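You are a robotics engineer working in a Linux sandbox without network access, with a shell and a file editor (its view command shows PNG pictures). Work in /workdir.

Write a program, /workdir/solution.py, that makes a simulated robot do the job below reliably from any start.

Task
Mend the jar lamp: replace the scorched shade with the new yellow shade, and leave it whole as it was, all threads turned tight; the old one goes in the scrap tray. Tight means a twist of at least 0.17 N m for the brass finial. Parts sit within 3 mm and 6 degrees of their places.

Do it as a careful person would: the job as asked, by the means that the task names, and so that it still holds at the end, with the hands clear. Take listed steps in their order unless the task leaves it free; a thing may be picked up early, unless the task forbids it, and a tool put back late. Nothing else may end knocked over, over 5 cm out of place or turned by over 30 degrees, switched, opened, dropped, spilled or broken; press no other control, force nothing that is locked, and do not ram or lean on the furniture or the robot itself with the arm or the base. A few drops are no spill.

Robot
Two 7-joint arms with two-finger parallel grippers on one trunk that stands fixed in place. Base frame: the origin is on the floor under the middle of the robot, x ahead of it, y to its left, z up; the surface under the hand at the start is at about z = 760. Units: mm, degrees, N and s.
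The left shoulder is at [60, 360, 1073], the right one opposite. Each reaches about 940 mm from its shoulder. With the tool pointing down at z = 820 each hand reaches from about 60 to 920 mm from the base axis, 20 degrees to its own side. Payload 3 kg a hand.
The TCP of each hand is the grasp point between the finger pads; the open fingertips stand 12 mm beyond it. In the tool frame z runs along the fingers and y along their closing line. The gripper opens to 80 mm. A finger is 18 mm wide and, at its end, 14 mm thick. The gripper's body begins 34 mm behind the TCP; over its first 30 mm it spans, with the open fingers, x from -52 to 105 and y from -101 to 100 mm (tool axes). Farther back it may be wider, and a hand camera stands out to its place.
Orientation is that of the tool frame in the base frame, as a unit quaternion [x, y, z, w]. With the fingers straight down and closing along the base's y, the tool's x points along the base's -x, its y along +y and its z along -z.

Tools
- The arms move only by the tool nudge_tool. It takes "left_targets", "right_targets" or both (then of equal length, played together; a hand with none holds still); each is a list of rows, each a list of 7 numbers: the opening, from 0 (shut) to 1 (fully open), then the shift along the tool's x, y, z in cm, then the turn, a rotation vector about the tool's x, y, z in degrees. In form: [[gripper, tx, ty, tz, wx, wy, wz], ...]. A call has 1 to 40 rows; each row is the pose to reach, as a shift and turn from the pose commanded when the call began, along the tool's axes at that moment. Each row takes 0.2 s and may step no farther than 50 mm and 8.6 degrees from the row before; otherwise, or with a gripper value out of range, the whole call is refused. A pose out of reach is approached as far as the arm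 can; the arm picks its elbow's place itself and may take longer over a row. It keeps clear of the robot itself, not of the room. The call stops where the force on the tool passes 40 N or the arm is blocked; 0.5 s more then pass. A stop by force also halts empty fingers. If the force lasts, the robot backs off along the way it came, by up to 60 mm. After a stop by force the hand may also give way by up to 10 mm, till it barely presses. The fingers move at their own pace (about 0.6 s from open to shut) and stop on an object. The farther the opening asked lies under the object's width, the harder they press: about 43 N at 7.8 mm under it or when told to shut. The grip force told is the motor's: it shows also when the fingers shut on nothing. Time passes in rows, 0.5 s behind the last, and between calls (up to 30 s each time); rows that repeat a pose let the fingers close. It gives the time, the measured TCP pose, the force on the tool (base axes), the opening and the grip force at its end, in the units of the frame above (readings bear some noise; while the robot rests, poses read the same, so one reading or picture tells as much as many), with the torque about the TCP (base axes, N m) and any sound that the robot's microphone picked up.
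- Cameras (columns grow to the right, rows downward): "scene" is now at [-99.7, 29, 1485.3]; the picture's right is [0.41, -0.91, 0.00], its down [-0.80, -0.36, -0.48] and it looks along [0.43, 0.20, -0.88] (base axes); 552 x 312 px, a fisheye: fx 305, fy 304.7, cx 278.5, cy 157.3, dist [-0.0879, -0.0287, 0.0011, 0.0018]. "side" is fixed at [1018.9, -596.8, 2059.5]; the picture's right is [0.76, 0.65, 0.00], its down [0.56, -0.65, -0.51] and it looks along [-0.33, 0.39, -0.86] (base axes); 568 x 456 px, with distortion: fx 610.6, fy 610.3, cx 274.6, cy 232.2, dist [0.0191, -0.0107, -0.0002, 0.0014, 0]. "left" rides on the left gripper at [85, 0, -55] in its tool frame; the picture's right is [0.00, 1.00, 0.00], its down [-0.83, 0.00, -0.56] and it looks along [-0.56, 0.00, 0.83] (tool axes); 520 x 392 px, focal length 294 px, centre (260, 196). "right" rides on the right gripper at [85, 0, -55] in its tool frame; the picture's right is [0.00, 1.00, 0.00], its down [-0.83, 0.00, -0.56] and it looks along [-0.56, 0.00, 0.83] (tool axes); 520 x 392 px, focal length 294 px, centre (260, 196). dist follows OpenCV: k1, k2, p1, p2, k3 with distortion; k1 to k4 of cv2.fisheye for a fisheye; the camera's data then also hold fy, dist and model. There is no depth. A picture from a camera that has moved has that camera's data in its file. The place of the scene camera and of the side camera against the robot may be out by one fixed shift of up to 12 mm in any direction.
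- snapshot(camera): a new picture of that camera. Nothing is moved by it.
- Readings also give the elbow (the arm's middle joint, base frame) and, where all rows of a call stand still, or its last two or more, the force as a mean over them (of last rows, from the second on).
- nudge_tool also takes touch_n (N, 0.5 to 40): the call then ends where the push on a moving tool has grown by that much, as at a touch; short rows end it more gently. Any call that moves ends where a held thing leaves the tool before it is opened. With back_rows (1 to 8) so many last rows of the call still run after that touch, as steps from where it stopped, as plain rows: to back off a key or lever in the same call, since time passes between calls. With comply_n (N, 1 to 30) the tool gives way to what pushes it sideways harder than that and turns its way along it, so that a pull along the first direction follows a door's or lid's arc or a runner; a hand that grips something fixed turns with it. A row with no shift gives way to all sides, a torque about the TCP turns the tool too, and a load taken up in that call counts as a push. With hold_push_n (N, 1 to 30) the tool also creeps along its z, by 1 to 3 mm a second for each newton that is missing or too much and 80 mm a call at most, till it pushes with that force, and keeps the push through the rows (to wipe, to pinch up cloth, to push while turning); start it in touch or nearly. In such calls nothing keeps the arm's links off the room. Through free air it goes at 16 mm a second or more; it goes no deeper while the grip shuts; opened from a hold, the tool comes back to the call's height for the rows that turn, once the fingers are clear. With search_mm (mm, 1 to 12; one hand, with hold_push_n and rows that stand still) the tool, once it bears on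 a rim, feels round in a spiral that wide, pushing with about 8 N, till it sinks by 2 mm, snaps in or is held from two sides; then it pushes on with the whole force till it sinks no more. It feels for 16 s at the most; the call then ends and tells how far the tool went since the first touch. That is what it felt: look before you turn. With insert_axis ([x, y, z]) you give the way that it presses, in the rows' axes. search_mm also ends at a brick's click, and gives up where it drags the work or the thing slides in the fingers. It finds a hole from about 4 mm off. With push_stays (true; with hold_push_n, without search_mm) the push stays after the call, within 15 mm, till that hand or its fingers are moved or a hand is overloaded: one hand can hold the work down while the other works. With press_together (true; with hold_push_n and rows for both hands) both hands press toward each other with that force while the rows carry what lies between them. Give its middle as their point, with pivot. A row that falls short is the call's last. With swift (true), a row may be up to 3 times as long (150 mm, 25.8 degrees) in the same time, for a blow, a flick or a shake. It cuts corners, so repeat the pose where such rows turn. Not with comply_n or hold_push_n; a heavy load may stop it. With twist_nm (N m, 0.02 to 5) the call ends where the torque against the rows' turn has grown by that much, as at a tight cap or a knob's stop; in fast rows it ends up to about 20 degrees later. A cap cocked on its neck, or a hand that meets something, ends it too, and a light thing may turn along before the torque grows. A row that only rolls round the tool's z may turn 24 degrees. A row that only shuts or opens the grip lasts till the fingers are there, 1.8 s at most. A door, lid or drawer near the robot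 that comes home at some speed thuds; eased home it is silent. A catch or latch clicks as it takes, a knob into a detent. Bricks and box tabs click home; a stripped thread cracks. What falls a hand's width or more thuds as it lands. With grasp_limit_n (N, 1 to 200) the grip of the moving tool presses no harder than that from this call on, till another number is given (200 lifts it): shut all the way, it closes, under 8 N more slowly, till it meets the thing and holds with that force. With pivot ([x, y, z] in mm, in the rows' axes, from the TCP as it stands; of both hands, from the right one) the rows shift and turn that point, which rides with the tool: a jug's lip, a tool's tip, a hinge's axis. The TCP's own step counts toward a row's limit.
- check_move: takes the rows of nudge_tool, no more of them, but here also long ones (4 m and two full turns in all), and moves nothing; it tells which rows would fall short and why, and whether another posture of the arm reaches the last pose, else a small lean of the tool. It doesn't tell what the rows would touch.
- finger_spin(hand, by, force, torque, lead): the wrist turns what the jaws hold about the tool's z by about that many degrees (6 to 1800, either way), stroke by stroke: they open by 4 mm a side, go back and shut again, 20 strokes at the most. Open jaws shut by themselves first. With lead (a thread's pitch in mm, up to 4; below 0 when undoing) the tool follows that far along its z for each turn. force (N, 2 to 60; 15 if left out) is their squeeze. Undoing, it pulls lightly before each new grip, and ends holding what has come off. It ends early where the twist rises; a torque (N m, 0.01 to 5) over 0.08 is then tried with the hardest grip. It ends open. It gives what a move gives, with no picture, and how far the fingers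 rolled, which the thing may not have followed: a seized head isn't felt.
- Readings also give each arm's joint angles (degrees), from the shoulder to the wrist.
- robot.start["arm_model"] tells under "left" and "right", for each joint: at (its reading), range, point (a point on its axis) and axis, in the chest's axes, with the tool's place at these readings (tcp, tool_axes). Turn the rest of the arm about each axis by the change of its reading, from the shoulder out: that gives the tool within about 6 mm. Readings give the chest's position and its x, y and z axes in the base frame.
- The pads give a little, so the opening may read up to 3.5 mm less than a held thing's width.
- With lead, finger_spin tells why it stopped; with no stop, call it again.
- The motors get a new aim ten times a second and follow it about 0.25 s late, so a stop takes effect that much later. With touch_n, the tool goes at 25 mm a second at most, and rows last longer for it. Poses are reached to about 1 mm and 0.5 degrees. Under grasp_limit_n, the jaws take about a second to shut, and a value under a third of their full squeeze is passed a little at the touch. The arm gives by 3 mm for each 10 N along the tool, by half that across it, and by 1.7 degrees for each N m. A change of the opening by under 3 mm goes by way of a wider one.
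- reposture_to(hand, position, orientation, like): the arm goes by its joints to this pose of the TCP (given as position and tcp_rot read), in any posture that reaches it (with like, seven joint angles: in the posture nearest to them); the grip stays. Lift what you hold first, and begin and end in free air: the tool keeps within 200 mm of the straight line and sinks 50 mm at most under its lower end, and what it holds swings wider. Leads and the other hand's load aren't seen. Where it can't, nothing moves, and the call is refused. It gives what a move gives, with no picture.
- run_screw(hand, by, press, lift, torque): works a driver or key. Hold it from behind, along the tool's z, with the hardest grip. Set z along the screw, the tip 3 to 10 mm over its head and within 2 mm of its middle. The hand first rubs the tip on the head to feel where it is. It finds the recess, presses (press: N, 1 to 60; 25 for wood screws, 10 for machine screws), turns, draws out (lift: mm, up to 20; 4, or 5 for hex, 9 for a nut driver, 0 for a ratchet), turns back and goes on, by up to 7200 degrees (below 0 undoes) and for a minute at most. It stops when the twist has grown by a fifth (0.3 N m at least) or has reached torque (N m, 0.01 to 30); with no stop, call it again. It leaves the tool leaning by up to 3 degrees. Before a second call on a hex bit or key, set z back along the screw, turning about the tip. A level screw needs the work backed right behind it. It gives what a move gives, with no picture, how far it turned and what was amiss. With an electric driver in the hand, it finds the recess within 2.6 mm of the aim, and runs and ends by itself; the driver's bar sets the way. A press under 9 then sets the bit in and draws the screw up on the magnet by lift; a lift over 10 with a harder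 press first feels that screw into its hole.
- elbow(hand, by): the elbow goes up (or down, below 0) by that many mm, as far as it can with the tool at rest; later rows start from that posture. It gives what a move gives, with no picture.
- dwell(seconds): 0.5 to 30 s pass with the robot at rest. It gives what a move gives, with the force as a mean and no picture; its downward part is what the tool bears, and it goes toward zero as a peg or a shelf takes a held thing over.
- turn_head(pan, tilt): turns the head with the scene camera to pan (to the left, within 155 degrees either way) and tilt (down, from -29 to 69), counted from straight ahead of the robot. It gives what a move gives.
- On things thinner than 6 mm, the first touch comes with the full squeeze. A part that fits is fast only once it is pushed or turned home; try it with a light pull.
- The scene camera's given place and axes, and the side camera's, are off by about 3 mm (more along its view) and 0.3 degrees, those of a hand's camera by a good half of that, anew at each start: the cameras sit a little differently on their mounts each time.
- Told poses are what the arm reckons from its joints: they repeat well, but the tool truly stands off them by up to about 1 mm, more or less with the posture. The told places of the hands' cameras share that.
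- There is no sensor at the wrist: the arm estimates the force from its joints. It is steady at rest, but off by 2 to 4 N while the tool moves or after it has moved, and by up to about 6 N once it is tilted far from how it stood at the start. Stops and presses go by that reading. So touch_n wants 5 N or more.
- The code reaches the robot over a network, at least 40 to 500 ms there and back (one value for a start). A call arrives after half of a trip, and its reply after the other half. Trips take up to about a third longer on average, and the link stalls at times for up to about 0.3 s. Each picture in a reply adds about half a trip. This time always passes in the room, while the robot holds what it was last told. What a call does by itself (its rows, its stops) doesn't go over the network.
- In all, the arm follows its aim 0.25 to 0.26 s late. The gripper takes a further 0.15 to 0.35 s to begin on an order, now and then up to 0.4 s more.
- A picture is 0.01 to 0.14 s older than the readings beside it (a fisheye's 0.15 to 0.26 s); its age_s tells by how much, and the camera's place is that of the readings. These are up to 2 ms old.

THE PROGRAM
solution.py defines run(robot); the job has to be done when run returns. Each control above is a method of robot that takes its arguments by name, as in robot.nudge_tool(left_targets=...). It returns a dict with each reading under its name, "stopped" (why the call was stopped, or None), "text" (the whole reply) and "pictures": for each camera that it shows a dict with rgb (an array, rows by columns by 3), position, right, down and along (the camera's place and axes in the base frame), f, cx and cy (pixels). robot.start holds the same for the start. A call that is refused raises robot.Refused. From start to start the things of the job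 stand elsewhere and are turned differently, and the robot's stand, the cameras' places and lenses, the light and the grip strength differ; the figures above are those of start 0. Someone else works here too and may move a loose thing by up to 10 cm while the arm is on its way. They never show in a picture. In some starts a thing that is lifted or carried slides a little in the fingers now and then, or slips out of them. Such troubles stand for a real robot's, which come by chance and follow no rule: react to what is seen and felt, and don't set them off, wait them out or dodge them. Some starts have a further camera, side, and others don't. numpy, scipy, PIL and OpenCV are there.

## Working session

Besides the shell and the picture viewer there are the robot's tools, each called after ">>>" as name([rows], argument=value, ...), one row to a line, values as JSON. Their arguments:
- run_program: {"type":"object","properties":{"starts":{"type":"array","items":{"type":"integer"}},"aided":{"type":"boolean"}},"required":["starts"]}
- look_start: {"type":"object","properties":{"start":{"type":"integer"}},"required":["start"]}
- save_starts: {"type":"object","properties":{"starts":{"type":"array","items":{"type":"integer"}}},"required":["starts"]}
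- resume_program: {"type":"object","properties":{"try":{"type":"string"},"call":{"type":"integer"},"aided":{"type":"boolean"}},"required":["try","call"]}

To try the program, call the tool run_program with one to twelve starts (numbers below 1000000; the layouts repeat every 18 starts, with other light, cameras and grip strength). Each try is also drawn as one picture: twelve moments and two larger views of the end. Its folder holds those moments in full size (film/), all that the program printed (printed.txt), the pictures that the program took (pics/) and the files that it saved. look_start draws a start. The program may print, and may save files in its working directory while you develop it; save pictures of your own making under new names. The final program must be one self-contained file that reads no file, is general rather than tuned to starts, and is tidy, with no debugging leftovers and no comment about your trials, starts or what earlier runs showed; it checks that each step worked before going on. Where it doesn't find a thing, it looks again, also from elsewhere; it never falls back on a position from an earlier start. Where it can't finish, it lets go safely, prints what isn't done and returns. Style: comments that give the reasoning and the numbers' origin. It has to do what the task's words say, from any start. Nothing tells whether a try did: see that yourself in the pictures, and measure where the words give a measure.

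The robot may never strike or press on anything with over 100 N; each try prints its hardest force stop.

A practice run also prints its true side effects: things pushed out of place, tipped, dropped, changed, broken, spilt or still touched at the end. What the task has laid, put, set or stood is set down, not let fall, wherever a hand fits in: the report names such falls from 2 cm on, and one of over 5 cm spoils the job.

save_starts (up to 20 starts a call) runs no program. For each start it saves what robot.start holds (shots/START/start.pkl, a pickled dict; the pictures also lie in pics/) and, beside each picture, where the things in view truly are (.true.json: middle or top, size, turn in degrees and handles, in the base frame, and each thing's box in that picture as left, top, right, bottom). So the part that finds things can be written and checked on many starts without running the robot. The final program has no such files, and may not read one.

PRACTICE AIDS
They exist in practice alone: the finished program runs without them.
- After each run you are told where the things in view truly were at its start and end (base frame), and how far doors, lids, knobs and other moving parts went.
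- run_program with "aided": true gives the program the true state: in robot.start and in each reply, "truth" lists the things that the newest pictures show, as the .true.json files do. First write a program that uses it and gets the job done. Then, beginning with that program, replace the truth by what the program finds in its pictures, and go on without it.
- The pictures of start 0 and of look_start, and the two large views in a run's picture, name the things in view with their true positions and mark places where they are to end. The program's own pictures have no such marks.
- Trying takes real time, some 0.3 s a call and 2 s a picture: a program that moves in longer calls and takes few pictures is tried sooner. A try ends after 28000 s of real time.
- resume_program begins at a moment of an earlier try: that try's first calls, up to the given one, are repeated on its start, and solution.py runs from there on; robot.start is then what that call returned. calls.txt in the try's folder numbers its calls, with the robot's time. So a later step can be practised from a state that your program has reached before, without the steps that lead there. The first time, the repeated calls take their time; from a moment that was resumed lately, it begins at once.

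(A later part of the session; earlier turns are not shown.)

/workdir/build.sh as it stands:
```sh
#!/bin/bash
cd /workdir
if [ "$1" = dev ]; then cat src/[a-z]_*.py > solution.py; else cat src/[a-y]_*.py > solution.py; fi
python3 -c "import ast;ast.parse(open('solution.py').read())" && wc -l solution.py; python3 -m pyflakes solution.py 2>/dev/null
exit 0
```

```bash
cd /workdir && sed -n 360,700p src/d_job.py
```

```text
    def is_scrapped(self):
        pose = self.old.pose
        return (self.is_in_tray(pose.p, SHADE_RADIUS - 6) and abs(pose.p[2] - IN_TRAY) < 3
                and pose.tilt < 4)

    def fit_new_shade(self):
        if not self.is_seated(self.new):
            plan = self.plan_carry(self.new, self.lamp.p, self.spoke_yaw)
            self.inspect_bare_lamp(plan[0] if plan else self.nearest_hand(self.lamp.p))
            hand, goal = self.fetch_shade(self.new, self.lamp.p, self.spoke_yaw)
            self.seat_shade(hand, goal)
            self.inspect(hand, self.new)
            if not self.is_seated(self.new):
                raise Setback('the yellow shade is not seated on the lamp')

    # -- The finial

    def see_stud(self, view):
        """Notes whether the finial is on the lamp in the view, and how far over the hub."""
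        pose, self.gap = find_finial_on_stud(view, self.lamp), None
        if pose:
            self.finial.pose, self.gap = pose, max(pose.p[2] - self.lamp.p[2] - HUB_TOP, 0)

    def watch_lamp(self, hand, shade):
        """A look from where the hand is: the lamp's place and turn, and the finial on it."""
        view = hand.look()
        guess = best_spoke_yaw(view, self.lamp)     # a shade spins freely once the finial is loose
        evidence, pose = settle_shade(view, guess, self.shape_at(ON_LAMP), LEVEL)
        if evidence > LIKELY:
            self.lamp = shade.pose = pose
            self.see_stud(view)
        if evidence < LIKELY or self.gap is None:
            raise Setback('the lamp is not as it was a moment ago')

    def head_grip(self, hand, wrist):
        height = self.lamp.p[2] + HUB_TOP + self.gap + HEAD_GRIP
        return hand.above(at_height(self.finial.pose.p, height), wrist)

    def grip_head(self, hand, shade, wrist, tare=False):
        """Shuts the fingers on the finial on the lamp, well centred lest they drag the lamp."""
        hand.set_fingers(FINIAL_OPENING)
        if np.linalg.norm(hand.pose.p - self.head_grip(hand, wrist).p) < 6:
            # After a push the arm's aim lies deeper than the hand, and the next move goes there.
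            hand.roll(wrist - hand.wrist(hand.pose), after_lift=BACK_OFF)
        else:
            self.travel(hand, self.head_grip(hand, wrist).shifted(30 * UP))
        self.watch_lamp(hand, shade)
        if tare:
            hand.tare()
        goal = self.head_grip(hand, wrist)
        if not hand.reaches(goal, short=4):
            raise GiveUp('the finial is out of reach')
        if hand.pose.p[2] > goal.p[2] + 20 and hand.feel_toward(goal.shifted(5 * UP)) > 4:
            raise Setback('the fingers met something beside the finial')
        hand.go_exactly(goal)
        hand.set_fingers(0)
        if abs(hand.width - HEAD_WIDTH) > 3:
            raise Setback("the fingers are not on the finial's head")

    def loosen(self, hand, angle):
        """The first degrees of a stroke, while the finial may still be tight."""
        yaw = self.lamp.yaw
        for step in (0, 0, 0, *[angle / 4] * 4):
            hand.bear_down(step)
        hand.ease_off()
        self.watch_lamp(hand, self.old)
        if abs(wrap(self.lamp.yaw - yaw, 120)) > angle / 2:
            hand.roll(-wrap(self.lamp.yaw - yaw, 120), pace=4)
            raise Setback('the lamp turned along with the finial')

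    def unscrew(self, hand):
        for count in range(20):
            self.grip_head(hand, self.old, -STROKE / 2, tare=count == 0)
            gap, slowly = self.gap, 28 * (count == 0)
            if slowly:
                self.loosen(hand, slowly)
            hand.roll(STROKE - slowly)
            if gap > THREAD_PITCH * THREAD_TURNS - 0.5 and self.comes_off(hand):
                return
        raise Setback('the finial does not come off')

    def comes_off(self, hand):
        """A light pull: on the last of the thread it meets the lamp's weight, about 12 N."""
        hand.rest()
        before = hand.read('force')[2]
        if hand.feel_toward(hand.pose.shifted(14 * UP), pace=2) > 4:
            return False
        hand.rest()
        if hand.read('force')[2] < before - 8:
            hand.go(hand.pose.shifted(-14 * UP), pace=2)
            return False
        self.gap = None
        hand.load, hand.held = self.finial, upright(-HEAD_GRIP * UP)
        return True

    def finial_rests(self, hand, spot):
        """(merit, hand pose) for the ways to leave the held finial on that spot."""
        for wrist, pitch in product(range(-135, 136, 15), range(-30, 61, 2)):
            attitude = hand.above(spot, wrist).R @ turn([0, pitch, 0]) @ hand.held.R
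            lowest = (np.vstack(FINIAL_PIECES) @ attitude[2]).min()
            rest = Pose(spot - at_height(HEAD_GRIP * attitude[:, 2], lowest), attitude)
            if rest.tilt < 15:      # it tips over from 22 degrees on; from less it rocks upright
                merit = 200 - 8 * rest.tilt - abs(wrist - hand.wrist(hand.pose)) / 50
            elif abs(rest.tilt - 90) < 2:       # or else lying so that the next grip can right it
                merit = -abs(hand.wrist(upright(spot, heading(-attitude[:, 2])))) / 5 - abs(pitch)
            else:
                continue
            pose = rest @ hand.held.inverse()
            clearance = self.clearance(hand, pose, FINIAL_OPENING)
            if clearance > 5 and hand.to_spare(pose) > 5:
                yield merit + min(clearance, 40) + min(hand.to_spare(pose), 30) / 3, pose

    def best_in_reach(self, hand, choices):
        for _, pose in sorted(choices, key=lambda choice: -choice[0])[:15]:
            if pose.tilt < 5 or hand.can_go(pose):
                return pose
        return None

    def put_finial_down(self, hand):
        """On a bare spot of the table; standing, if the way that it is held allows."""
        unfit = []
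        for _ in range(4):
            spot = self.free_spot(self.finial, [hand], hand.pose.p, unfit)
            unfit.append(spot)
            goal = self.best_in_reach(hand, self.finial_rests(hand, spot))
            if goal is None:
                continue
            self.travel(hand, upright(goal.p + 130 * UP, goal.yaw), pace=25)
            view = hand.look()
            if view.mean(view.wood | view.dark, spot + square_grid(24, 4)) < 0.8:
                continue
            if goal.tilt > 5:
                hand.go(goal.shifted(130 * UP))
            hand.go(goal.shifted(20 * UP), pace=25)
            if hand.feel_toward(goal.shifted(-8 * UP), pace=3) < 14:
                left = hand.pose @ hand.held
                self.finial.pose = upright(at_height(left.p, TABLE)) if left.tilt < 45 else left
                self.release(hand, FINIAL_OPENING)
                return
        raise Setback('no spot was found for the finial')

    def take_finial_off(self):
        hand = self.nearest_hand(self.lamp.p)
        self.inspect(hand, self.old)
        if self.gap is not None:
            self.unscrew(hand)
            self.put_finial_down(hand)

    def inspect_finial(self, hand):
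        for _ in range(4):
            expected = self.finial.pose
            if self.spot_finial(self.look_down(hand, expected.p, TRAVEL - 60), 150):
                if apart(expected.p, self.finial.pose.p) < 30:
                    return
            elif not any(self.spot_finial(view, 400) for view in self.overviews()):
                break
        raise Setback('the finial is nowhere in sight')

    def finial_grips(self, hand):
        """(merit, hand pose) for the ways to take the loose finial by its head."""
        finial = self.finial.pose
        head = finial.place(HEAD_GRIP * UP)
        if finial.tilt < 45:        # straight from above, or leaning away from what is in the way
            ways = [(hand.above(head, wrist).yaw, pitch, 0.0,
                     -2 * abs(pitch) - abs(wrist - hand.wrist(hand.pose)) / 50)
                    for wrist, pitch in product(range(-150, 151, 15), (0, -25, 25, 45))]
        else:
            # The gripper's body lets it lean 24 degrees toward the camera and 56 the other way.
            # Taken at the one end and left at the other, the finial is within 10 of upright.
            # The TCP stays 5.5 mm short of its axis, so that the fingertips clear the table.
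            yaw = heading(-finial.R[:, 2])
            ways = [(yaw, -24, 5.5, 100)] + [(yaw + back, pitch, 5.5, -abs(pitch))
                                             for back, pitch in product((0, 180), (0, -20, 20, 40))]
        for yaw, pitch, short, merit in ways:
            pose = Pose(head, about_z(yaw) @ turn([0, pitch, 0])) @ upright(short * UP)
            clearance = self.clearance(hand, pose, FINIAL_OPENING)
            if clearance > 3 and hand.reaches(pose):
                yield merit + min(clearance, 30), pose

    def pick_finial(self, hand):
        hand.set_fingers(FINIAL_OPENING)
        grip = self.best_in_reach(hand, self.finial_grips(hand))
        if grip is None:
            raise Setback('the finial lies where the fingers cannot get at it')
        self.travel(hand, grip @ upright(36 * UP))
        evidence, pose = settle_finial(hand.look(), self.finial.pose, 8)
        if evidence < SURE or np.linalg.norm(turn_vector(pose.R @ self.finial.pose.R.T)) > 15:
            raise Setback('the finial has been moved')
        if pose.tilt < 45:
            pose = Pose(pose.p, self.finial.pose.R)
        grip, self.finial.pose = pose @ self.finial.pose.inverse() @ grip, pose
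        hand.go_exactly(grip @ upright(30 * UP))
        if hand.feel_toward(grip) > 4:
            raise Setback('the fingers met something beside the finial')
        hand.set_fingers(0)
        if abs(hand.width - HEAD_WIDTH) > 3:
            raise Setback('the fingers missed the finial')
        hand.load, hand.held = self.finial, hand.pose.inverse() @ pose
        hand.go(hand.pose @ upright(30 * UP), pace=10)

    def fetch_finial(self, hand):
        """Gets the finial into that hand, in line with the fingers."""
        for _ in range(4):
            self.inspect_finial(hand)
            self.pick_finial(hand)
            if hand.held.tilt < 10:
                return
            self.put_finial_down(hand)
        raise Setback('the finial does not stay standing')

    def set_finial_on_stud(self, hand):
        def over_hub(gap):
            held = hand.held
            yaw = hand.above(self.lamp.p, STROKE / 2).yaw + held.yaw
            return upright(self.lamp.p + (HUB_TOP + gap) * UP, yaw) @ held.inverse()

        self.travel(hand, over_hub(45), pace=25)
        view = hand.look()
        evidence, lamp = settle_shade(view, self.lamp, self.shape_at(ON_LAMP), LEVEL)
        seen, self.finial.pose = settle_finial(view, hand.pose @ hand.held, 2, (2, 2, 2, 3, 3, 0.01))
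        if evidence < SURE:
            raise Setback('the lamp is not where it was')
        self.lamp = self.new.pose = lamp
        hand.held = hand.pose.inverse() @ self.finial.pose
        hand.go_exactly(over_hub(STUD_HEIGHT + 3))
        hand.feel_toward(over_hub(2), pace=2)
        gap = (hand.pose @ hand.held).p[2] - self.lamp.p[2] - HUB_TOP
        if gap > THREAD_PITCH * THREAD_TURNS + 2.5:
            raise Setback('the finial missed the stud')
        hand.load, self.gap, self.finial.pose = None, gap, hand.pose @ hand.held

    def tighten(self, hand):
        """One stroke in small steps, until the twist is twice what is asked. With a weak grip the
        pads slide before that, which shows as the push makes them slide down as well; or else
        the lamp turns along. Gives the twist reached; None if the finial ran free to the end."""
        for _ in range(3):
            hand.bear_down()
        top, yaw, turned, twists = hand.pose.p[2], self.lamp.yaw, 0, [0.0]
        reached = None
        while reached is None and turned < STROKE:
            before, step = hand.pose.p, 5 if twists[-1] > STIFF else 9
            hand.bear_down(-step)
            turned += step
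            twists.append(hand.strain[3])
            if twists[-1] > STIFF or apart(hand.pose.p, before) > 1:
                self.watch_lamp(hand, self.new)
            slid = top - hand.pose.p[2] - THREAD_PITCH * turned / 360
            if (np.mean(twists[-4:]) > 2 * TIGHT or slid > 2.5
                    or abs(wrap(self.lamp.yaw - yaw, 120)) > 8):
                reached = np.mean(twists[1:][-4:])
        hand.ease_off()
        return reached

    def fasten_finial(self):
        hand = self.nearest_hand(self.lamp.p)
        self.inspect(hand, self.new)
        if self.gap is None:
            self.fetch_finial(hand)
            self.set_finial_on_stud(hand)
        for _ in range(12):
            self.grip_head(hand, self.new, STROKE / 2)
            if self.gap < THREAD_PITCH * STROKE / 360 + GAP_ERROR:
                break
            hand.roll(-STROKE, hold_push_n=8, twist_nm=0.25)
        else:
            raise Setback('the finial does not come down')
        twists = []
        for count in range(8):
            self.grip_head(hand, self.new, STROKE / 2, tare=count == 0 or bool(twists))
            twists += filter(None, [self.tighten(hand)])
            if len(twists) == 3 or max(twists, default=0) > TIGHT + TWIST_MARGIN:
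                break
        self.release(hand, FINIAL_OPENING)
        if max(twists, default=0) < TIGHT:
            raise GiveUp('the finial does not get tight')
        print(f'The finial stood a twist of {max(twists):.2f} N m.')

    # -- The whole

    def check(self):
        self.inspect(self.nearest_hand(self.lamp.p), self.new)
        if not self.is_seated(self.new) or self.gap is None or self.gap > GAP_ERROR + 1:
            raise GiveUp('the lamp is not whole')

    def put_down(self):
        """Leaves both hands empty and open, above everything."""
        for hand in self.hands:
            if hand.load is self.finial:
                self.put_finial_down(hand)
            elif hand.load:
                hand.rise(CARRY)
                spot = at_height(self.free_spot(hand.load, [hand], hand.pose.p), ON_TABLE)
                goals = self.shade_goals(hand, hand.held.inverse(), spot)
                self.stand_shade(hand, max(goals, key=lambda pair: pair[0])[1])
            elif hand.pose.p[2] < TRAVEL - 5:
                if hand.opening == 0:
                    hand.set_fingers(hand.width + 22)
                hand.rise(TRAVEL, pace=15)

    def persist(self, step, attempts=6):
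        for attempt in range(attempts):
            try:
                if attempt:
                    self.put_down()
                return step()
            except Setback as trouble:
                print(f'Setback: {trouble}.')
                last = trouble
        raise GiveUp(last)


def run(robot):
    job = Job(robot)
    steps = [('find the lamp, the yellow shade and the tray', job.survey),
             ('take the finial off', job.take_finial_off),
             ('put the scorched shade in the tray', job.scrap_old_shade),
             ('seat the yellow shade on the lamp', job.fit_new_shade),
             ('screw the finial on tight', job.fasten_finial),
             ('check the lamp', job.check)]
    try:
        while steps:
            job.persist(steps[0][1])
            print(f'Done: {steps.pop(0)[0]}.')
    except GiveUp as reason:
        print(f'Stopped, as {reason}. Not done: {"; ".join(name for name, _ in steps)}.')
    try:
        job.persist(job.put_down, attempts=3)
        for hand in job.hands:
            job.park(hand)
    except (GiveUp, Setback) as reason:
        print(f'The hands could not be cleared, as {reason}.')
```

```bash
cd /workdir && for f in dev/ed.py dev/ld.py dev/lg.py dev/tt.py dev/mont.py; do echo "## $f"; cat $f; done; ls runs | tr '\n' ' '
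```

```text
## dev/ed.py

def sub(path, pairs):
    s=open(path).read()
    for a,b in pairs:
        assert s.count(a)==1,(path,a,s.count(a))
        s=s.replace(a,b)
    open(path,'w').write(s)
def between(path,a,b,new):
    s=open(path).read(); i=s.index(a); j=s.index(b,i) if b else len(s); open(path,'w').write(s[:i]+new+s[j:])
A,V,H,J=('/workdir/src/'+n for n in ('a_head.py','b_vision.py','c_arm.py','d_job.py'))
## dev/ld.py
import sys,glob,pickle,importlib,time
sys.path.insert(0,'/workdir/dev')
_ns={}
import os
for f in sorted(glob.glob('/workdir/src/[a-y]_*.py')): exec(compile(open(f).read(),f,'exec'),globals())
CAMT=np.array([[0,1,0],[-0.8274,0,-0.5615],[-0.5615,0,0.8274]])
def fingers_(w):
    out=[]
    for s in (1,-1):
        for secs in ((((-10,10),(0,15),9),((-10,10),(0,15),-10)),(((-10,10),(4,15),-8),((-12,12),(14,30),-36))):
            out.append(np.array([[x,s*(w/2+y),z] for xs,ys,z in secs for x in xs for y in ys],float))
    return out
def old_view(f,off=(0,0,0)):
    d=pickle.load(open(f,'rb')); pic=d['pic']; h='left' if '_left_' in f else 'right'; rep=d['rep']
    tool=Pose(np.array(rep[h+'_position'],float),Rotation.from_quat(rep[h+'_tcp_rot']).as_matrix())
    v=View(pic,tool.place(np.array([85,0,-55.])+off),[tool.place(p) for p in fingers_(rep[h+'_gripper_width'])])
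    v.rgb=pic['rgb']; v.tool=tool
    return v,d['truth']
def draw(view,items,sc=2,box=None):
    im=view.rgb[:,:,::-1].astype(np.float32)*(0.6+0.4*view.clear[...,None])
    im=cv2.resize(im.astype(np.uint8),None,fx=sc,fy=sc,interpolation=cv2.INTER_CUBIC)
    for shape,pose in items:
        for u in view.project(view.outline(shape,pose)[0]): cv2.circle(im,tuple(int(v) for v in np.round((u+0.5)*sc-0.5)),1,(255,0,255),-1)
    if box: im=im[box[1]*sc:box[3]*sc,box[0]*sc:box[2]*sc]
    return im
def new_view(f):
    d=pickle.load(open(f,'rb')); hp=Pose(*d['hand'])
    v=View(d['pic'],d['eye'],[hp.place(p) for p in finger_pieces(d['width'])]); v.rgb=np.asarray(d['pic']['rgb']); v.hand=hp; v.width=d['width']
    return v,d['truth']
## dev/lg.py
"""compact log: lg.py run from_regex [n] [skip_regex]"""
import sys,re
L=open(f'/workdir/runs/{sys.argv[1]}/log.txt').read().split('\n')
a=sys.argv[2]; n=int(sys.argv[3]) if len(sys.argv)>3 else 40
skip=sys.argv[4] if len(sys.argv)>4 else 'NOPE'
i=next(k for k,l in enumerate(L) if (float(l[1:7])>=float(a) if a.replace('.','').isdigit() and l else re.search(a,l)))
for l in [l for l in L[i:] if not re.search(skip,l)][:n]:
    l=re.sub(r' +',' ',l); l=re.sub(r"\[.stopped in row \d+ \(\w+ hand\): (.{25}).*",r'STOP \1',l); l=re.sub(r' j7 \S+','',l); l=re.sub(r' \(\d+\.\ds\)','',l)
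    l=re.sub(r' rows \(.*?\)','',l).replace("'hold_push_n'",'P').replace("'push_stays': True",'').replace('.0,',',').replace('.0]',']')
    print(l[:200])
## dev/tt.py
"""tightening summary"""
import sys,re
for run in sys.argv[1:]:
    print('==',run); lamp=fin=None; last=None; on=False; out=[]; eng=None; y0=None
    for l in open(f'/workdir/runs/{run}/log.txt'):
        m=re.search(r'TRUTH (blue jar lamp|brass finial) \(\[(.*?)\], (\S+),',l)
        if m:
            if m[1][1]=='l': lamp=(eval(m[2]),float(m[3])); y0=y0 or lamp
            else: fin=(eval(m[2]),float(m[3]))
            continue
        if '>> set_finial_on_stud' in l: on=True; eng=None
        if on and eng is None and '>> grip_head' in l: eng=fin[1]-lamp[1]; out.append(f'engaged: lamp {lamp[1]-y0[1]:.0f}')
        if on and '>> tighten' in l: out.append('\n T:'); n=0
        if on and '#' in l:
            if last and eng is not None and 'push_stays' in last:
                mm=re.search(r'-> \((.*?)\) yaw (\S+).*F (\S+) Tz (\S+) w \S+ (\S+)',last)
                past=-((fin[1]-lamp[1]-eng+180)%360-180)
                if -15<past<60 and fin[0][2]<944.6: out.append(f'{past:.0f}/{lamp[1]-y0[1]:.0f}/{float(mm[1].split(",")[2])%10:.1f}/{mm[4]}')
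                g=mm[5]
            last=l
    print(' '.join(out),'grip',g if on and eng is not None else '', 'drift',lamp[0][0]-y0[0][0],lamp[0][1]-y0[0][1])
## dev/mont.py
import sys, glob, pickle, cv2, numpy as np
def mont(files, out, cols=3, scale=1.0, crop=None):
    ims=[]
    for f in files:
        im = pickle.load(open(f,'rb'))['pic']['rgb'][:,:,::-1].copy() if f.endswith('pkl') else cv2.imread(f)
        if crop: im=im[crop[1]:crop[3],crop[0]:crop[2]]
        im=cv2.resize(im,None,fx=scale,fy=scale,interpolation=cv2.INTER_CUBIC)
        cv2.putText(im,f.split('/')[1][:14]+' '+f.split('/')[-1][:22],(3,14),0,0.45,(0,255,0),1)
        ims.append(im)
    h=max(i.shape[0] for i in ims); w=max(i.shape[1] for i in ims)
    ims=[np.pad(i,((0,h-i.shape[0]),(0,w-i.shape[1]),(0,0))) for i in ims]
    while len(ims)%cols: ims.append(np.zeros_like(ims[0]))
    cv2.imwrite(out,np.vstack([np.hstack(ims[r:r+cols]) for r in range(0,len(ims),cols)]))
if __name__=='__main__':
    out,cols,scale=sys.argv[1],int(sys.argv[2]),float(sys.argv[3])
    fs=sys.argv[4:]; crop=None
    if fs[0].startswith('crop='): crop=[int(v) for v in fs[0][5:].split(',')]; fs=fs[1:]
    mont(fs,out,cols,scale,crop)
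002_start0 003_start0 004_start0 005_start0 006_start0 007_start0 008_start0 009_start0 010_start0 011_start0 012_start0 013_start0 014_start0 015_start1 015_start10 015_start12 015_start14 015_start2 015_start3 015_start4 015_start8 016_start0 017_start0 017_start12 018_start0 019_start0 019_start10 019_start12 019_start14 019_start2 019_start4 020_start1 020_start11 020_start13 020_start15 020_start16 020_start17 020_start3 020_start5 020_start6 020_start7 020_start8 020_start9 021_start17 022_start17 
```

```bash
cd /workdir && ./build.sh dev
```

```text
1579 solution.py
```

>>> run_program(starts=[0,2,4,10,12,13,14,16,17], aided=true)

```text
start 0: the program ran to its end; ended at 549 s after 400 calls; force stops 0; side effects: none; picture: runs/023_start0/film.png
truly, at the start (base frame, mm): blue jar lamp middle [601.0, -41.0, 849.0], turned -105.0 degrees; yellow shade middle [648.0, 373.0, 805.0], turned -134.0 degrees; brass finial middle [601.0, -41.0, 944.0], turned -105.0 degrees; scorched shade middle [601.0, -41.0, 890.0], turned -105.0 degrees; scrap tray top [611.0, -317.0, 764.0], turned -84.0 degrees; scrap tray middle [611.0, -317.0, 780.0], turned -84.0 degrees
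truly, at the end (base frame, mm): blue jar lamp middle [601.0, -42.0, 849.0], turned -102.0 degrees; yellow shade middle [600.0, -42.0, 890.0], turned 135.0 degrees; brass finial middle [635.0, -105.0, 773.0], turned -150.0 degrees; scorched shade middle [609.0, -319.0, 809.0], turned -150.0 degrees; scrap tray top [611.0, -317.0, 764.0], turned -84.0 degrees
truly, parts that move: peg lever turns from 0 (shut) to 15 (open) degrees: -0 at the start, -0 to -0 on the way, -0 at the end; peg lever turns from 0 (shut) to 15 (open) degrees: 7.3 at the start, 7.3 to 7.3 on the way, 7.3 at the end; peg lever turns from 0 (shut) to 15 (open) degrees: 7.3 at the start, 7.3 to 7.3 on the way, 7.3 at the end; peg lever turns from 0 (shut) to 15 (open) degrees: -0 at the start, -0 to -0 on the way, -0 at the end; peg lever turns from 0 (shut) to 15 (open) degrees: -0 at the start, -0 to -0 on the way, -0 at the end; peg lever turns from 0 (shut) to 15 (open) degrees: -0 at the start, -0 to -0 on the way, -0 at the end; peg lever turns from 0 (shut) to 15 (open) degrees: -0 at the start, -0 to -0 on the way, -0 at the end; peg lever turns from 0 (shut) to 15 (open) degrees: -0 at the start, -0 to -0 on the way, -0 at the end
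Done: find the lamp, the yellow shade and the tray.
Setback: the finial has left the fingers.
Done: take the finial off.
Done: put the scorched shade in the tray.
Done: seat the yellow shade on the lamp.
Setback: the finial is nowhere in sight.
Setback: the finial is nowhere in sight.
Setback: the finial is nowhere in sight.
Setback: the finial lies where the fingers cannot get at it.
Setback: the finial is nowhere in sight.
Setback: the finial lies where the fingers cannot get at it.
Stopped, as the finial lies where the fingers cannot get at it. Not done: screw the finial on tight; check the lamp.
calls 400 views 77 t 548.5

start 2: the program ran to its end; ended at 545 s after 341 calls; force stops 0; side effects: none; picture: runs/023_start2/film.png
truly, at the start (base frame, mm): blue jar lamp middle [553.0, 173.0, 849.0], turned -56.0 degrees; yellow shade middle [507.0, 404.0, 805.0], turned -95.0 degrees; brass finial middle [553.0, 173.0, 944.0], turned -56.0 degrees; scorched shade middle [553.0, 173.0, 890.0], turned -56.0 degrees; scrap tray top [543.0, -253.0, 764.0], turned -82.0 degrees; scrap tray middle [543.0, -253.0, 780.0], turned -82.0 degrees; clothes peg middle [719.0, -125.0, 765.0], turned 78.0 degrees; peg lever middle [726.0, -123.0, 765.0], turned to -0.0 degrees (shut 0.0, open 15.0); clothes peg middle [857.0, 11.0, 910.0], turned 16.0 degrees; peg lever middle [862.0, 6.0, 907.0], turned to 7.3 degrees (shut 0.0, open 15.0); clothes peg middle [912.0, -141.0, 939.0], turned 26.0 degrees; peg lever middle [913.0, -135.0, 934.0], turned to 7.3 degrees (shut 0.0, open 15.0); clothes peg middle [714.0, -280.0, 765.0], turned 60.0 degrees; clothes peg middle [790.0, -162.0, 774.0], turned 22.0 degrees; peg lever middle [796.0, -166.0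, 774.0], turned to -0.0 degrees (shut 0.0, open 15.0); peg lever middle [721.0, -280.0, 765.0], turned to -0.0 degrees (shut 0.0, open 15.0)
truly, at the end (base frame, mm): blue jar lamp middle [553.0, 173.0, 849.0], turned -56.0 degrees; yellow shade middle [553.0, 175.0, 890.0], turned -176.0 degrees; brass finial middle [680.0, -20.0, 777.0], turned 69.0 degrees; scorched shade middle [542.0, -253.0, 809.0], turned -150.0 degrees; scrap tray top [543.0, -253.0, 764.0], turned -82.0 degrees
truly, parts that move: peg lever turns from 0 (shut) to 15 (open) degrees: -0 at the start, -0 to -0 on the way, -0 at the end; peg lever turns from 0 (shut) to 15 (open) degrees: 7.3 at the start, 7.3 to 7.3 on the way, 7.3 at the end; peg lever turns from 0 (shut) to 15 (open) degrees: 7.3 at the start, 7.3 to 7.3 on the way, 7.3 at the end; peg lever turns from 0 (shut) to 15 (open) degrees: -0 at the start, -0 to -0 on the way, -0 at the end; peg lever turns from 0 (shut) to 15 (open) degrees: -0 at the start, -0 to -0 on the way, -0 at the end; peg lever turns from 0 (shut) to 15 (open) degrees: 7.3 at the start, 7.3 to 7.3 on the way, 7.3 at the end; peg lever turns from 0 (shut) to 15 (open) degrees: -0 at the start, -0 to -0 on the way, -0 at the end; peg lever turns from 0 (shut) to 15 (open) degrees: -0 at the start, -0 to -0 on the way, -0 at the end
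Done: find the lamp, the yellow shade and the tray.
Done: take the finial off.
Done: put the scorched shade in the tray.
Done: seat the yellow shade on the lamp.
Setback: the finial has been moved.
Setback: the finial has been moved.
Setback: the finial has been moved.
Setback: the finial has been moved.
Setback: the finial has been moved.
Setback: the finial has been moved.
Stopped, as the finial has been moved. Not done: screw the finial on tight; check the lamp.
calls 341 views 61 t 545.1

start 4: the program ran to its end; ended at 568 s after 446 calls; force stops 0; side effects: none; picture: runs/023_start4/film.png
truly, at the start (base frame, mm): blue jar lamp middle [637.0, 214.0, 849.0], turned -110.0 degrees; yellow shade middle [673.0, 424.0, 805.0], turned -96.0 degrees; brass finial middle [637.0, 214.0, 944.0], turned -110.0 degrees; scorched shade middle [637.0, 214.0, 890.0], turned -110.0 degrees; scrap tray top [691.0, -210.0, 764.0], turned -75.0 degrees; scrap tray middle [691.0, -210.0, 780.0], turned -75.0 degrees; clothes peg middle [869.0, -75.0, 765.0], turned 78.0 degrees; peg lever middle [876.0, -73.0, 765.0], turned to -0.0 degrees (shut 0.0, open 15.0)
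truly, at the end (base frame, mm): blue jar lamp middle [637.0, 214.0, 849.0], turned -110.0 degrees; yellow shade middle [636.0, 214.0, 890.0], turned -111.0 degrees; brass finial middle [637.0, 214.0, 944.0], turned 137.0 degrees; scorched shade middle [686.0, -212.0, 809.0], turned 90.0 degrees; scrap tray top [691.0, -210.0, 764.0], turned -75.0 degrees
truly, parts that move: peg lever turns from 0 (shut) to 15 (open) degrees: -0 at the start, -0 to 7.3 on the way, 7.3 at the end; peg lever turns from 0 (shut) to 15 (open) degrees: 7.3 at the start, 7.3 to 7.3 on the way, 7.3 at the end; peg lever turns from 0 (shut) to 15 (open) degrees: 7.3 at the start, 7.3 to 7.3 on the way, 7.3 at the end; peg lever turns from 0 (shut) to 15 (open) degrees: -0 at the start, -0 to -0 on the way, -0 at the end; peg lever turns from 0 (shut) to 15 (open) degrees: -0 at the start, -0 to -0 on the way, -0 at the end; peg lever turns from 0 (shut) to 15 (open) degrees: -0 at the start, -0 to -0 on the way, -0 at the end; peg lever turns from 0 (shut) to 15 (open) degrees: -0 at the start, -0 to -0 on the way, -0 at the end; peg lever turns from 0 (shut) to 15 (open) degrees: -0 at the start, -0 to -0 on the way, -0 at the end
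Done: find the lamp, the yellow shade and the tray.
Done: take the finial off.
Done: put the scorched shade in the tray.
Done: seat the yellow shade on the lamp.
The finial stood a twist of 0.34 N m.
Done: screw the finial on tight.
Done: check the lamp.
calls 446 views 70 t 567.9

start 10: the program ran to its end; ended at 541 s after 427 calls; force stops 0; side effects: none; picture: runs/023_start10/film.png
truly, at the start (base frame, mm): blue jar lamp middle [757.0, 16.0, 849.0], turned -125.0 degrees; yellow shade middle [675.0, 332.0, 805.0], turned -139.0 degrees; brass finial middle [757.0, 16.0, 944.0], turned -125.0 degrees; scorched shade middle [757.0, 16.0, 890.0], turned -125.0 degrees; scrap tray top [679.0, -191.0, 764.0], turned -88.0 degrees; scrap tray middle [679.0, -191.0, 780.0], turned -88.0 degrees
truly, at the end (base frame, mm): blue jar lamp middle [758.0, 16.0, 849.0], turned -125.0 degrees; yellow shade middle [759.0, 16.0, 890.0], turned 113.0 degrees; brass finial middle [758.0, 16.0, 944.0], turned -30.0 degrees; scorched shade middle [679.0, -192.0, 809.0], turned 91.0 degrees; scrap tray top [679.0, -191.0, 764.0], turned -88.0 degrees
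truly, parts that move: peg lever turns from 0 (shut) to 15 (open) degrees: 7.3 at the start, 7.3 to 7.3 on the way, 7.3 at the end; peg lever turns from 0 (shut) to 15 (open) degrees: 7.3 at the start, 7.3 to 7.3 on the way, 7.3 at the end; peg lever turns from 0 (shut) to 15 (open) degrees: -0 at the start, -0 to -0 on the way, -0 at the end; peg lever turns from 0 (shut) to 15 (open) degrees: -0 at the start, -0 to -0 on the way, -0 at the end; peg lever turns from 0 (shut) to 15 (open) degrees: 7.3 at the start, 7.3 to 7.3 on the way, 7.3 at the end; peg lever turns from 0 (shut) to 15 (open) degrees: -0 at the start, -0 to -0 on the way, -0 at the end; peg lever turns from 0 (shut) to 15 (open) degrees: -0 at the start, -0 to -0 on the way, -0 at the end; peg lever turns from 0 (shut) to 15 (open) degrees: -0 at the start, -0 to -0 on the way, -0 at the end
Done: find the lamp, the yellow shade and the tray.
Done: take the finial off.
Done: put the scorched shade in the tray.
Done: seat the yellow shade on the lamp.
The finial stood a twist of 0.30 N m.
Done: screw the finial on tight.
Done: check the lamp.
calls 427 views 58 t 541.3

start 12: the program ran to its end; ended at 719 s after 445 calls; force stops 0; side effects: none; picture: runs/023_start12/film.png
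truly, at the start (base frame, mm): blue jar lamp middle [773.0, -45.0, 849.0], turned -135.0 degrees; yellow shade middle [702.0, 234.0, 805.0], turned -24.0 degrees; brass finial middle [773.0, -45.0, 944.0], turned -135.0 degrees; scorched shade middle [773.0, -45.0, 890.0], turned -135.0 degrees; scrap tray top [694.0, -358.0, 764.0], turned -90.0 degrees; scrap tray middle [694.0, -358.0, 780.0], turned -90.0 degrees
truly, at the end (base frame, mm): blue jar lamp middle [773.0, -46.0, 849.0], turned -132.0 degrees; yellow shade middle [774.0, -45.0, 890.0], turned -136.0 degrees; brass finial middle [773.0, -46.0, 944.0], turned -24.0 degrees; scorched shade middle [694.0, -357.0, 809.0], turned 75.0 degrees; scrap tray top [694.0, -358.0, 764.0], turned -90.0 degrees
truly, parts that move: peg lever turns from 0 (shut) to 15 (open) degrees: 7.3 at the start, 7.3 to 7.3 on the way, 7.3 at the end; peg lever turns from 0 (shut) to 15 (open) degrees: 7.3 at the start, 7.3 to 7.3 on the way, 7.3 at the end; peg lever turns from 0 (shut) to 15 (open) degrees: -0 at the start, -0 to -0 on the way, -0 at the end; peg lever turns from 0 (shut) to 15 (open) degrees: -0 at the start, -0 to -0 on the way, -0 at the end; peg lever turns from 0 (shut) to 15 (open) degrees: -0 at the start, -0 to -0 on the way, -0 at the end; peg lever turns from 0 (shut) to 15 (open) degrees: -0 at the start, -0 to -0 on the way, -0 at the end; peg lever turns from 0 (shut) to 15 (open) degrees: -0 at the start, -0 to -0 on the way, -0 at the end; peg lever turns from 0 (shut) to 15 (open) degrees: -0 at the start, -0 to -0 on the way, -0 at the end
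Done: find the lamp, the yellow shade and the tray.
Done: take the finial off.
Done: put the scorched shade in the tray.
Done: seat the yellow shade on the lamp.
The finial stood a twist of 0.33 N m.
Done: screw the finial on tight.
Done: check the lamp.
calls 445 views 65 t 719.3

start 13: the program ran to its end; ended at 720 s after 511 calls; force stops 0; side effects: none; picture: runs/023_start13/film.png
truly, at the start (base frame, mm): blue jar lamp middle [699.0, 15.0, 849.0], turned -102.0 degrees; yellow shade middle [701.0, 223.0, 805.0], turned -99.0 degrees; brass finial middle [699.0, 15.0, 944.0], turned -102.0 degrees; scorched shade middle [699.0, 15.0, 890.0], turned -102.0 degrees; scrap tray top [704.0, -462.0, 764.0], turned -102.0 degrees
truly, at the end (base frame, mm): blue jar lamp middle [700.0, 14.0, 849.0], turned -103.0 degrees; yellow shade middle [701.0, 14.0, 890.0], turned 137.0 degrees; brass finial middle [700.0, 14.0, 944.0], turned -128.0 degrees; scorched shade middle [704.0, -462.0, 809.0], turned -165.0 degrees; scrap tray top [704.0, -462.0, 764.0], turned -102.0 degrees
truly, parts that move: peg lever turns from 0 (shut) to 15 (open) degrees: 7.3 at the start, 7.3 to 7.3 on the way, 7.3 at the end; peg lever turns from 0 (shut) to 15 (open) degrees: 7.3 at the start, 7.3 to 7.3 on the way, 7.3 at the end; peg lever turns from 0 (shut) to 15 (open) degrees: -0 at the start, -0 to -0 on the way, -0 at the end; peg lever turns from 0 (shut) to 15 (open) degrees: -0 at the start, -0 to -0 on the way, -0 at the end; peg lever turns from 0 (shut) to 15 (open) degrees: -0 at the start, -0 to 7.3 on the way, -0 at the end; peg lever turns from 0 (shut) to 15 (open) degrees: -0 at the start, -0 to -0 on the way, -0 at the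 end; peg lever turns from 0 (shut) to 15 (open) degrees: -0 at the start, -0 to -0 on the way, -0 at the end; peg lever turns from 0 (shut) to 15 (open) degrees: -0 at the start, -0 to -0 on the way, -0 at the end
Done: find the lamp, the yellow shade and the tray.
Done: take the finial off.
Done: put the scorched shade in the tray.
Done: seat the yellow shade on the lamp.
Setback: the finial has been moved.
The finial stood a twist of 0.28 N m.
Done: screw the finial on tight.
Done: check the lamp.
calls 511 views 68 t 720.0

start 14: the program ran to its end; ended at 615 s after 431 calls; force stops 0; side effects: none; picture: runs/023_start14/film.png
truly, at the start (base frame, mm): blue jar lamp middle [804.0, -77.0, 849.0], turned 179.0 degrees; yellow shade middle [617.0, 2.0, 805.0], turned -130.0 degrees; brass finial middle [804.0, -77.0, 944.0], turned 179.0 degrees; scorched shade middle [804.0, -77.0, 890.0], turned 179.0 degrees; scrap tray top [656.0, -462.0, 764.0], turned -101.0 degrees
truly, at the end (base frame, mm): blue jar lamp middle [804.0, -77.0, 849.0], turned 179.0 degrees; yellow shade middle [803.0, -76.0, 890.0], turned 58.0 degrees; brass finial middle [804.0, -77.0, 944.0], turned -29.0 degrees; scorched shade middle [656.0, -460.0, 809.0], turned 75.0 degrees; scrap tray top [656.0, -462.0, 764.0], turned -101.0 degrees
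truly, parts that move: peg lever turns from 0 (shut) to 15 (open) degrees: 7.3 at the start, 7.3 to 7.3 on the way, 7.3 at the end; peg lever turns from 0 (shut) to 15 (open) degrees: 7.3 at the start, 7.3 to 7.3 on the way, 7.3 at the end; peg lever turns from 0 (shut) to 15 (open) degrees: -0 at the start, -0 to -0 on the way, -0 at the end; peg lever turns from 0 (shut) to 15 (open) degrees: -0 at the start, -0 to -0 on the way, -0 at the end; peg lever turns from 0 (shut) to 15 (open) degrees: 7.3 at the start, 7.3 to 7.3 on the way, 7.3 at the end; peg lever turns from 0 (shut) to 15 (open) degrees: -0 at the start, -0 to -0 on the way, -0 at the end; peg lever turns from 0 (shut) to 15 (open) degrees: -0 at the start, -0 to -0 on the way, -0 at the end; peg lever turns from 0 (shut) to 15 (open) degrees: -0 at the start, -0 to -0 on the way, -0 at the end
Done: find the lamp, the yellow shade and the tray.
Done: take the finial off.
Done: put the scorched shade in the tray.
Done: seat the yellow shade on the lamp.
The finial stood a twist of 0.33 N m.
Done: screw the finial on tight.
Done: check the lamp.
calls 431 views 56 t 615.1

start 16: the program ran to its end; ended at 775 s after 477 calls; force stops 0; side effects: none; picture: runs/023_start16/film.png
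truly, at the start (base frame, mm): blue jar lamp middle [611.0, 44.0, 849.0], turned -29.0 degrees; yellow shade middle [642.0, 319.0, 805.0], turned 126.0 degrees; brass finial middle [611.0, 44.0, 944.0], turned -29.0 degrees; scorched shade middle [611.0, 44.0, 890.0], turned -29.0 degrees; scrap tray top [620.0, -255.0, 764.0], turned -103.0 degrees; scrap tray middle [620.0, -255.0, 780.0], turned -103.0 degrees
truly, at the end (base frame, mm): blue jar lamp middle [612.0, 44.0, 849.0], turned -25.0 degrees; yellow shade middle [612.0, 44.0, 890.0], turned 89.0 degrees; brass finial middle [612.0, 44.0, 944.0], turned -71.0 degrees; scorched shade middle [618.0, -254.0, 809.0], turned -30.0 degrees; scrap tray top [620.0, -255.0, 764.0], turned -103.0 degrees
truly, parts that move: peg lever turns from 0 (shut) to 15 (open) degrees: 7.3 at the start, 7.3 to 7.3 on the way, 7.3 at the end; peg lever turns from 0 (shut) to 15 (open) degrees: 7.3 at the start, 7.3 to 7.3 on the way, 7.3 at the end; peg lever turns from 0 (shut) to 15 (open) degrees: -0 at the start, -0 to -0 on the way, -0 at the end; peg lever turns from 0 (shut) to 15 (open) degrees: -0 at the start, -0 to -0 on the way, -0 at the end; peg lever turns from 0 (shut) to 15 (open) degrees: -0 at the start, -0 to -0 on the way, -0 at the end; peg lever turns from 0 (shut) to 15 (open) degrees: -0 at the start, -0 to -0 on the way, -0 at the end; peg lever turns from 0 (shut) to 15 (open) degrees: -0 at the start, -0 to -0 on the way, -0 at the end; peg lever turns from 0 (shut) to 15 (open) degrees: -0 at the start, -0 to -0 on the way, -0 at the end
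Done: find the lamp, the yellow shade and the tray.
Done: take the finial off.
Done: put the scorched shade in the tray.
Done: seat the yellow shade on the lamp.
Setback: the finial has been moved.
The finial stood a twist of 0.28 N m.
Done: screw the finial on tight.
Done: check the lamp.
calls 477 views 69 t 774.6

start 17: the program ran to its end; ended at 784 s after 587 calls; force stops 0; side effects: none; picture: runs/023_start17/film.png
truly, at the start (base frame, mm): blue jar lamp middle [749.0, 0.0, 849.0], turned -127.0 degrees; yellow shade middle [650.0, 354.0, 805.0], turned 141.0 degrees; brass finial middle [749.0, 0.0, 944.0], turned -127.0 degrees; scorched shade middle [749.0, 0.0, 890.0], turned -127.0 degrees; scrap tray top [748.0, -321.0, 764.0], turned -84.0 degrees
truly, at the end (base frame, mm): blue jar lamp middle [751.0, 4.0, 849.0], turned -121.0 degrees; yellow shade middle [752.0, 3.0, 890.0], turned -8.0 degrees; brass finial middle [751.0, 4.0, 944.0], turned -25.0 degrees; scorched shade middle [750.0, -321.0, 809.0], turned 75.0 degrees; scrap tray top [748.0, -321.0, 764.0], turned -84.0 degrees
truly, parts that move: peg lever turns from 0 (shut) to 15 (open) degrees: -0 at the start, -0 to -0 on the way, -0 at the end; peg lever turns from 0 (shut) to 15 (open) degrees: 7.3 at the start, 7.3 to 7.3 on the way, 7.3 at the end; peg lever turns from 0 (shut) to 15 (open) degrees: 7.3 at the start, 7.3 to 7.3 on the way, 7.3 at the end; peg lever turns from 0 (shut) to 15 (open) degrees: -0 at the start, -0 to -0 on the way, -0 at the end; peg lever turns from 0 (shut) to 15 (open) degrees: -0 at the start, -0 to -0 on the way, -0 at the end; peg lever turns from 0 (shut) to 15 (open) degrees: -0 at the start, -0 to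 -0 on the way, -0 at the end; peg lever turns from 0 (shut) to 15 (open) degrees: -0 at the start, -0 to -0 on the way, -0 at the end; peg lever turns from 0 (shut) to 15 (open) degrees: -0 at the start, -0 to -0 on the way, -0 at the end
Done: find the lamp, the yellow shade and the tray.
Done: take the finial off.
Done: put the scorched shade in the tray.
Done: seat the yellow shade on the lamp.
Setback: the finial missed the stud.
Setback: the finial has been moved.
Setback: the finial missed the stud.
The finial stood a twist of 0.35 N m.
Done: screw the finial on tight.
Done: check the lamp.
calls 587 views 84 t 783.7
```

```bash
cd /workdir && python3 dev/lg.py 023_start2 '>> inspect_finial' 30 'rows|go' ; echo; python3 dev/lg.py 023_start0 '>> comes_off' 40 'NOPE' | tail -32
```

```text
[ 334.5] >> inspect_finial left
[ 340.5] #218 snapshot left view 37
[ 340.5] >> spot_finial 
[ 340.5] find_finial 0.51 (680.4,-20.2,760.0) yaw 2.0 tilt 0.0 | 0.36 (677.7,-5.4,772.0) yaw 76.4 tilt 90.0 | 0.29 (684.5,-5.3,772.0) yaw 35.6 tilt 90.0
[ 348.6] #222 snapshot left view 38
[ 348.6] >> spot_finial 
[ 348.6] find_finial 0.55 (732.1,289.4,772.0) yaw -42.6 tilt 90.0 | 0.55 (622.7,161,760.0) yaw -0.6 tilt 0.0 | 0.54 (725.3,283.8,772.0) yaw 117.7 tilt 90.0
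[ 353.5] TRUTH kit box lid ([1022, 261, 914], None, None)
[ 355.9] #226 snapshot left view 39
[ 355.9] >> spot_finial 
[ 355.9] find_finial 0.61 (1046.5,239.7,772.0) yaw -20.2 tilt 90.0 | 0.60 (1044.9,226.1,772.0) yaw -52.6 tilt 90.0 | 0.59 (1037.2,222.8,772.0) yaw -76.0 tilt 90.0
[ 355.9] >> pick_finial left
[ 364.2] TRUTH lampshade kit box ([1038, 279, 914], -52, 0)
[ 367.5] #233 snapshot left view 40
[ 367.5] settle_finial 0.24 (737.2,292.1,772.0) yaw -47.8 tilt 90.0
[ 367.5] !! pick_finial Setback the finial has been moved
[ 367.5] !! fetch_finial Setback the finial has been moved
[ 367.5] !! fasten_finial Setback the finial has been moved
[ 367.5] >> put_down
[ 371.6] >> fasten_finial
[ 371.6] >> inspect left yellow shade
[ 375.9] #238 snapshot left view 41
[ 375.9] >> spot_shade yellow shade
[ 375.9] settle_shade 0.77 (553.5,174.8,935.1) yaw -86.3 tilt 0.3
[ 375.9] find_finial_on_stud None
[ 375.9] >> fetch_finial left
[ 375.9] >> inspect_finial left
[ 382] #243 snapshot left view 42
[ 382] >> spot_finial 
[ 382] find_finial 0.56 (724.1,247.4,772.0) yaw -178.2 tilt 90.0 | 0.54 (724.2,246.1,772.0) yaw -176.1 tilt 90.0 | 0.52 (989.2,247.8,772.0) yaw 155.4 tilt 90.0

[ 149.3] TRUTH scorched shade ([600, -42, 890], -102, 0)
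[ 152.5] #107 r 13 -> (601.1,-42.1,969.3) yaw -59.7 tilt 0.3 F (0.5,-2.3,2.5) Tz -0.06 w 39.8 0.1 
[ 152.5] >> watch_lamp right scorched shade
[ 153.6] #109 snapshot right view 16
[ 153.6] settle_shade 0.65 (600.3,-42.6,935.2) yaw -12.2 tilt 0.0
[ 153.6] find_finial_on_stud (600.9,-42.9,933.0) yaw -12.2 tilt 0.0
[ 154.6] #110 r 1 -> (600.9,-43.3,958.0) yaw -59.6 tilt 0.2 F (0.6,-1.1,1.2) Tz -0.01 w 39.8 0.0 
[ 155.8] #111 r 1 -> (601.2,-43.1,958.0) yaw -59.6 tilt 0.2 F (2.3,-0.4,1.3) Tz -0.03 w 23.8 42.8 
[ 155.8] TRUTH scorched shade ([600, -43, 890], -102, 0)
[ 158.8] #112 r 12 -> (600.1,-42.5,958.3) yaw -149.1 tilt 0.2 F (-4.8,-1.3,4.1) Tz -0.08 w 23.8 42.7 
[ 158.8] TRUTH blue jar lamp ([601, -42, 850], -102, 0)
[ 158.8] TRUTH brass finial ([601, -42, 950], 166, 0)
[ 158.8] >> comes_off right
[ 162] #114 r 8 {'touch_n': 6.0} -> (600.9,-43.4,971.5) yaw -149.6 tilt 0.0 F (-0.5,-0.9,0.8) Tz -0.11 w 23.8 42.8 
[ 162] TRUTH blue jar lamp ([601, -42, 849], -102, 0)
[ 162] TRUTH brass finial ([602, -43, 964], 166, 0)
[ 163.1] >> put_finial_down right
[ 163.1] >> free_spot finial 
[ 163.1] spot (525,175,760.0)
[ 164.2] #116 r 2 -> (601,-42.9,1015.4) yaw -149.6 tilt 0.0 F (-0.5,-0.2,1.5) Tz 0.03 w 14.5 0.1 
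[ 164.2] TRUTH brass finial ([607, -52, 948], 175, 44)
[ 165.3] #117 r 10 -> (589,-11.6,1015.1) yaw -147.1 tilt 0.2 F (0,-1.3,2.1) Tz -0.05 w 0.0 33.5 STOP the held thing left the t
[ 165.3] TRUTH brass finial ([635, -105, 773], -150, 91)
[ 165.3] TRUTH scorched shade ([601, -43, 890], -102, 0)
[ 165.3] TRUTH tucking tool ([836, 219, 765], -65, 0)
[ 165.3] !! put_finial_down Setback the finial has left the fingers
[ 165.3] !! take_finial_off Setback the finial has left the fingers
[ 165.3] >> put_down
[ 165.3] >> take_finial_off
[ 165.3] >> inspect right scorched shade
[ 170.3] #118 r 22 -> (600.5,-40.9,1014.3) yaw 52.0 tilt 0.1 F (0.2,-1.3,0.5) Tz 0.01 w 0.0 33.4 
[ 171.5] #119 r 3 -> (599.6,-41.9,1015.9) yaw 30.9 tilt 0.0 F (1.3,-0.7,-0.4) Tz 0.03 w 0.0 33.1 
```

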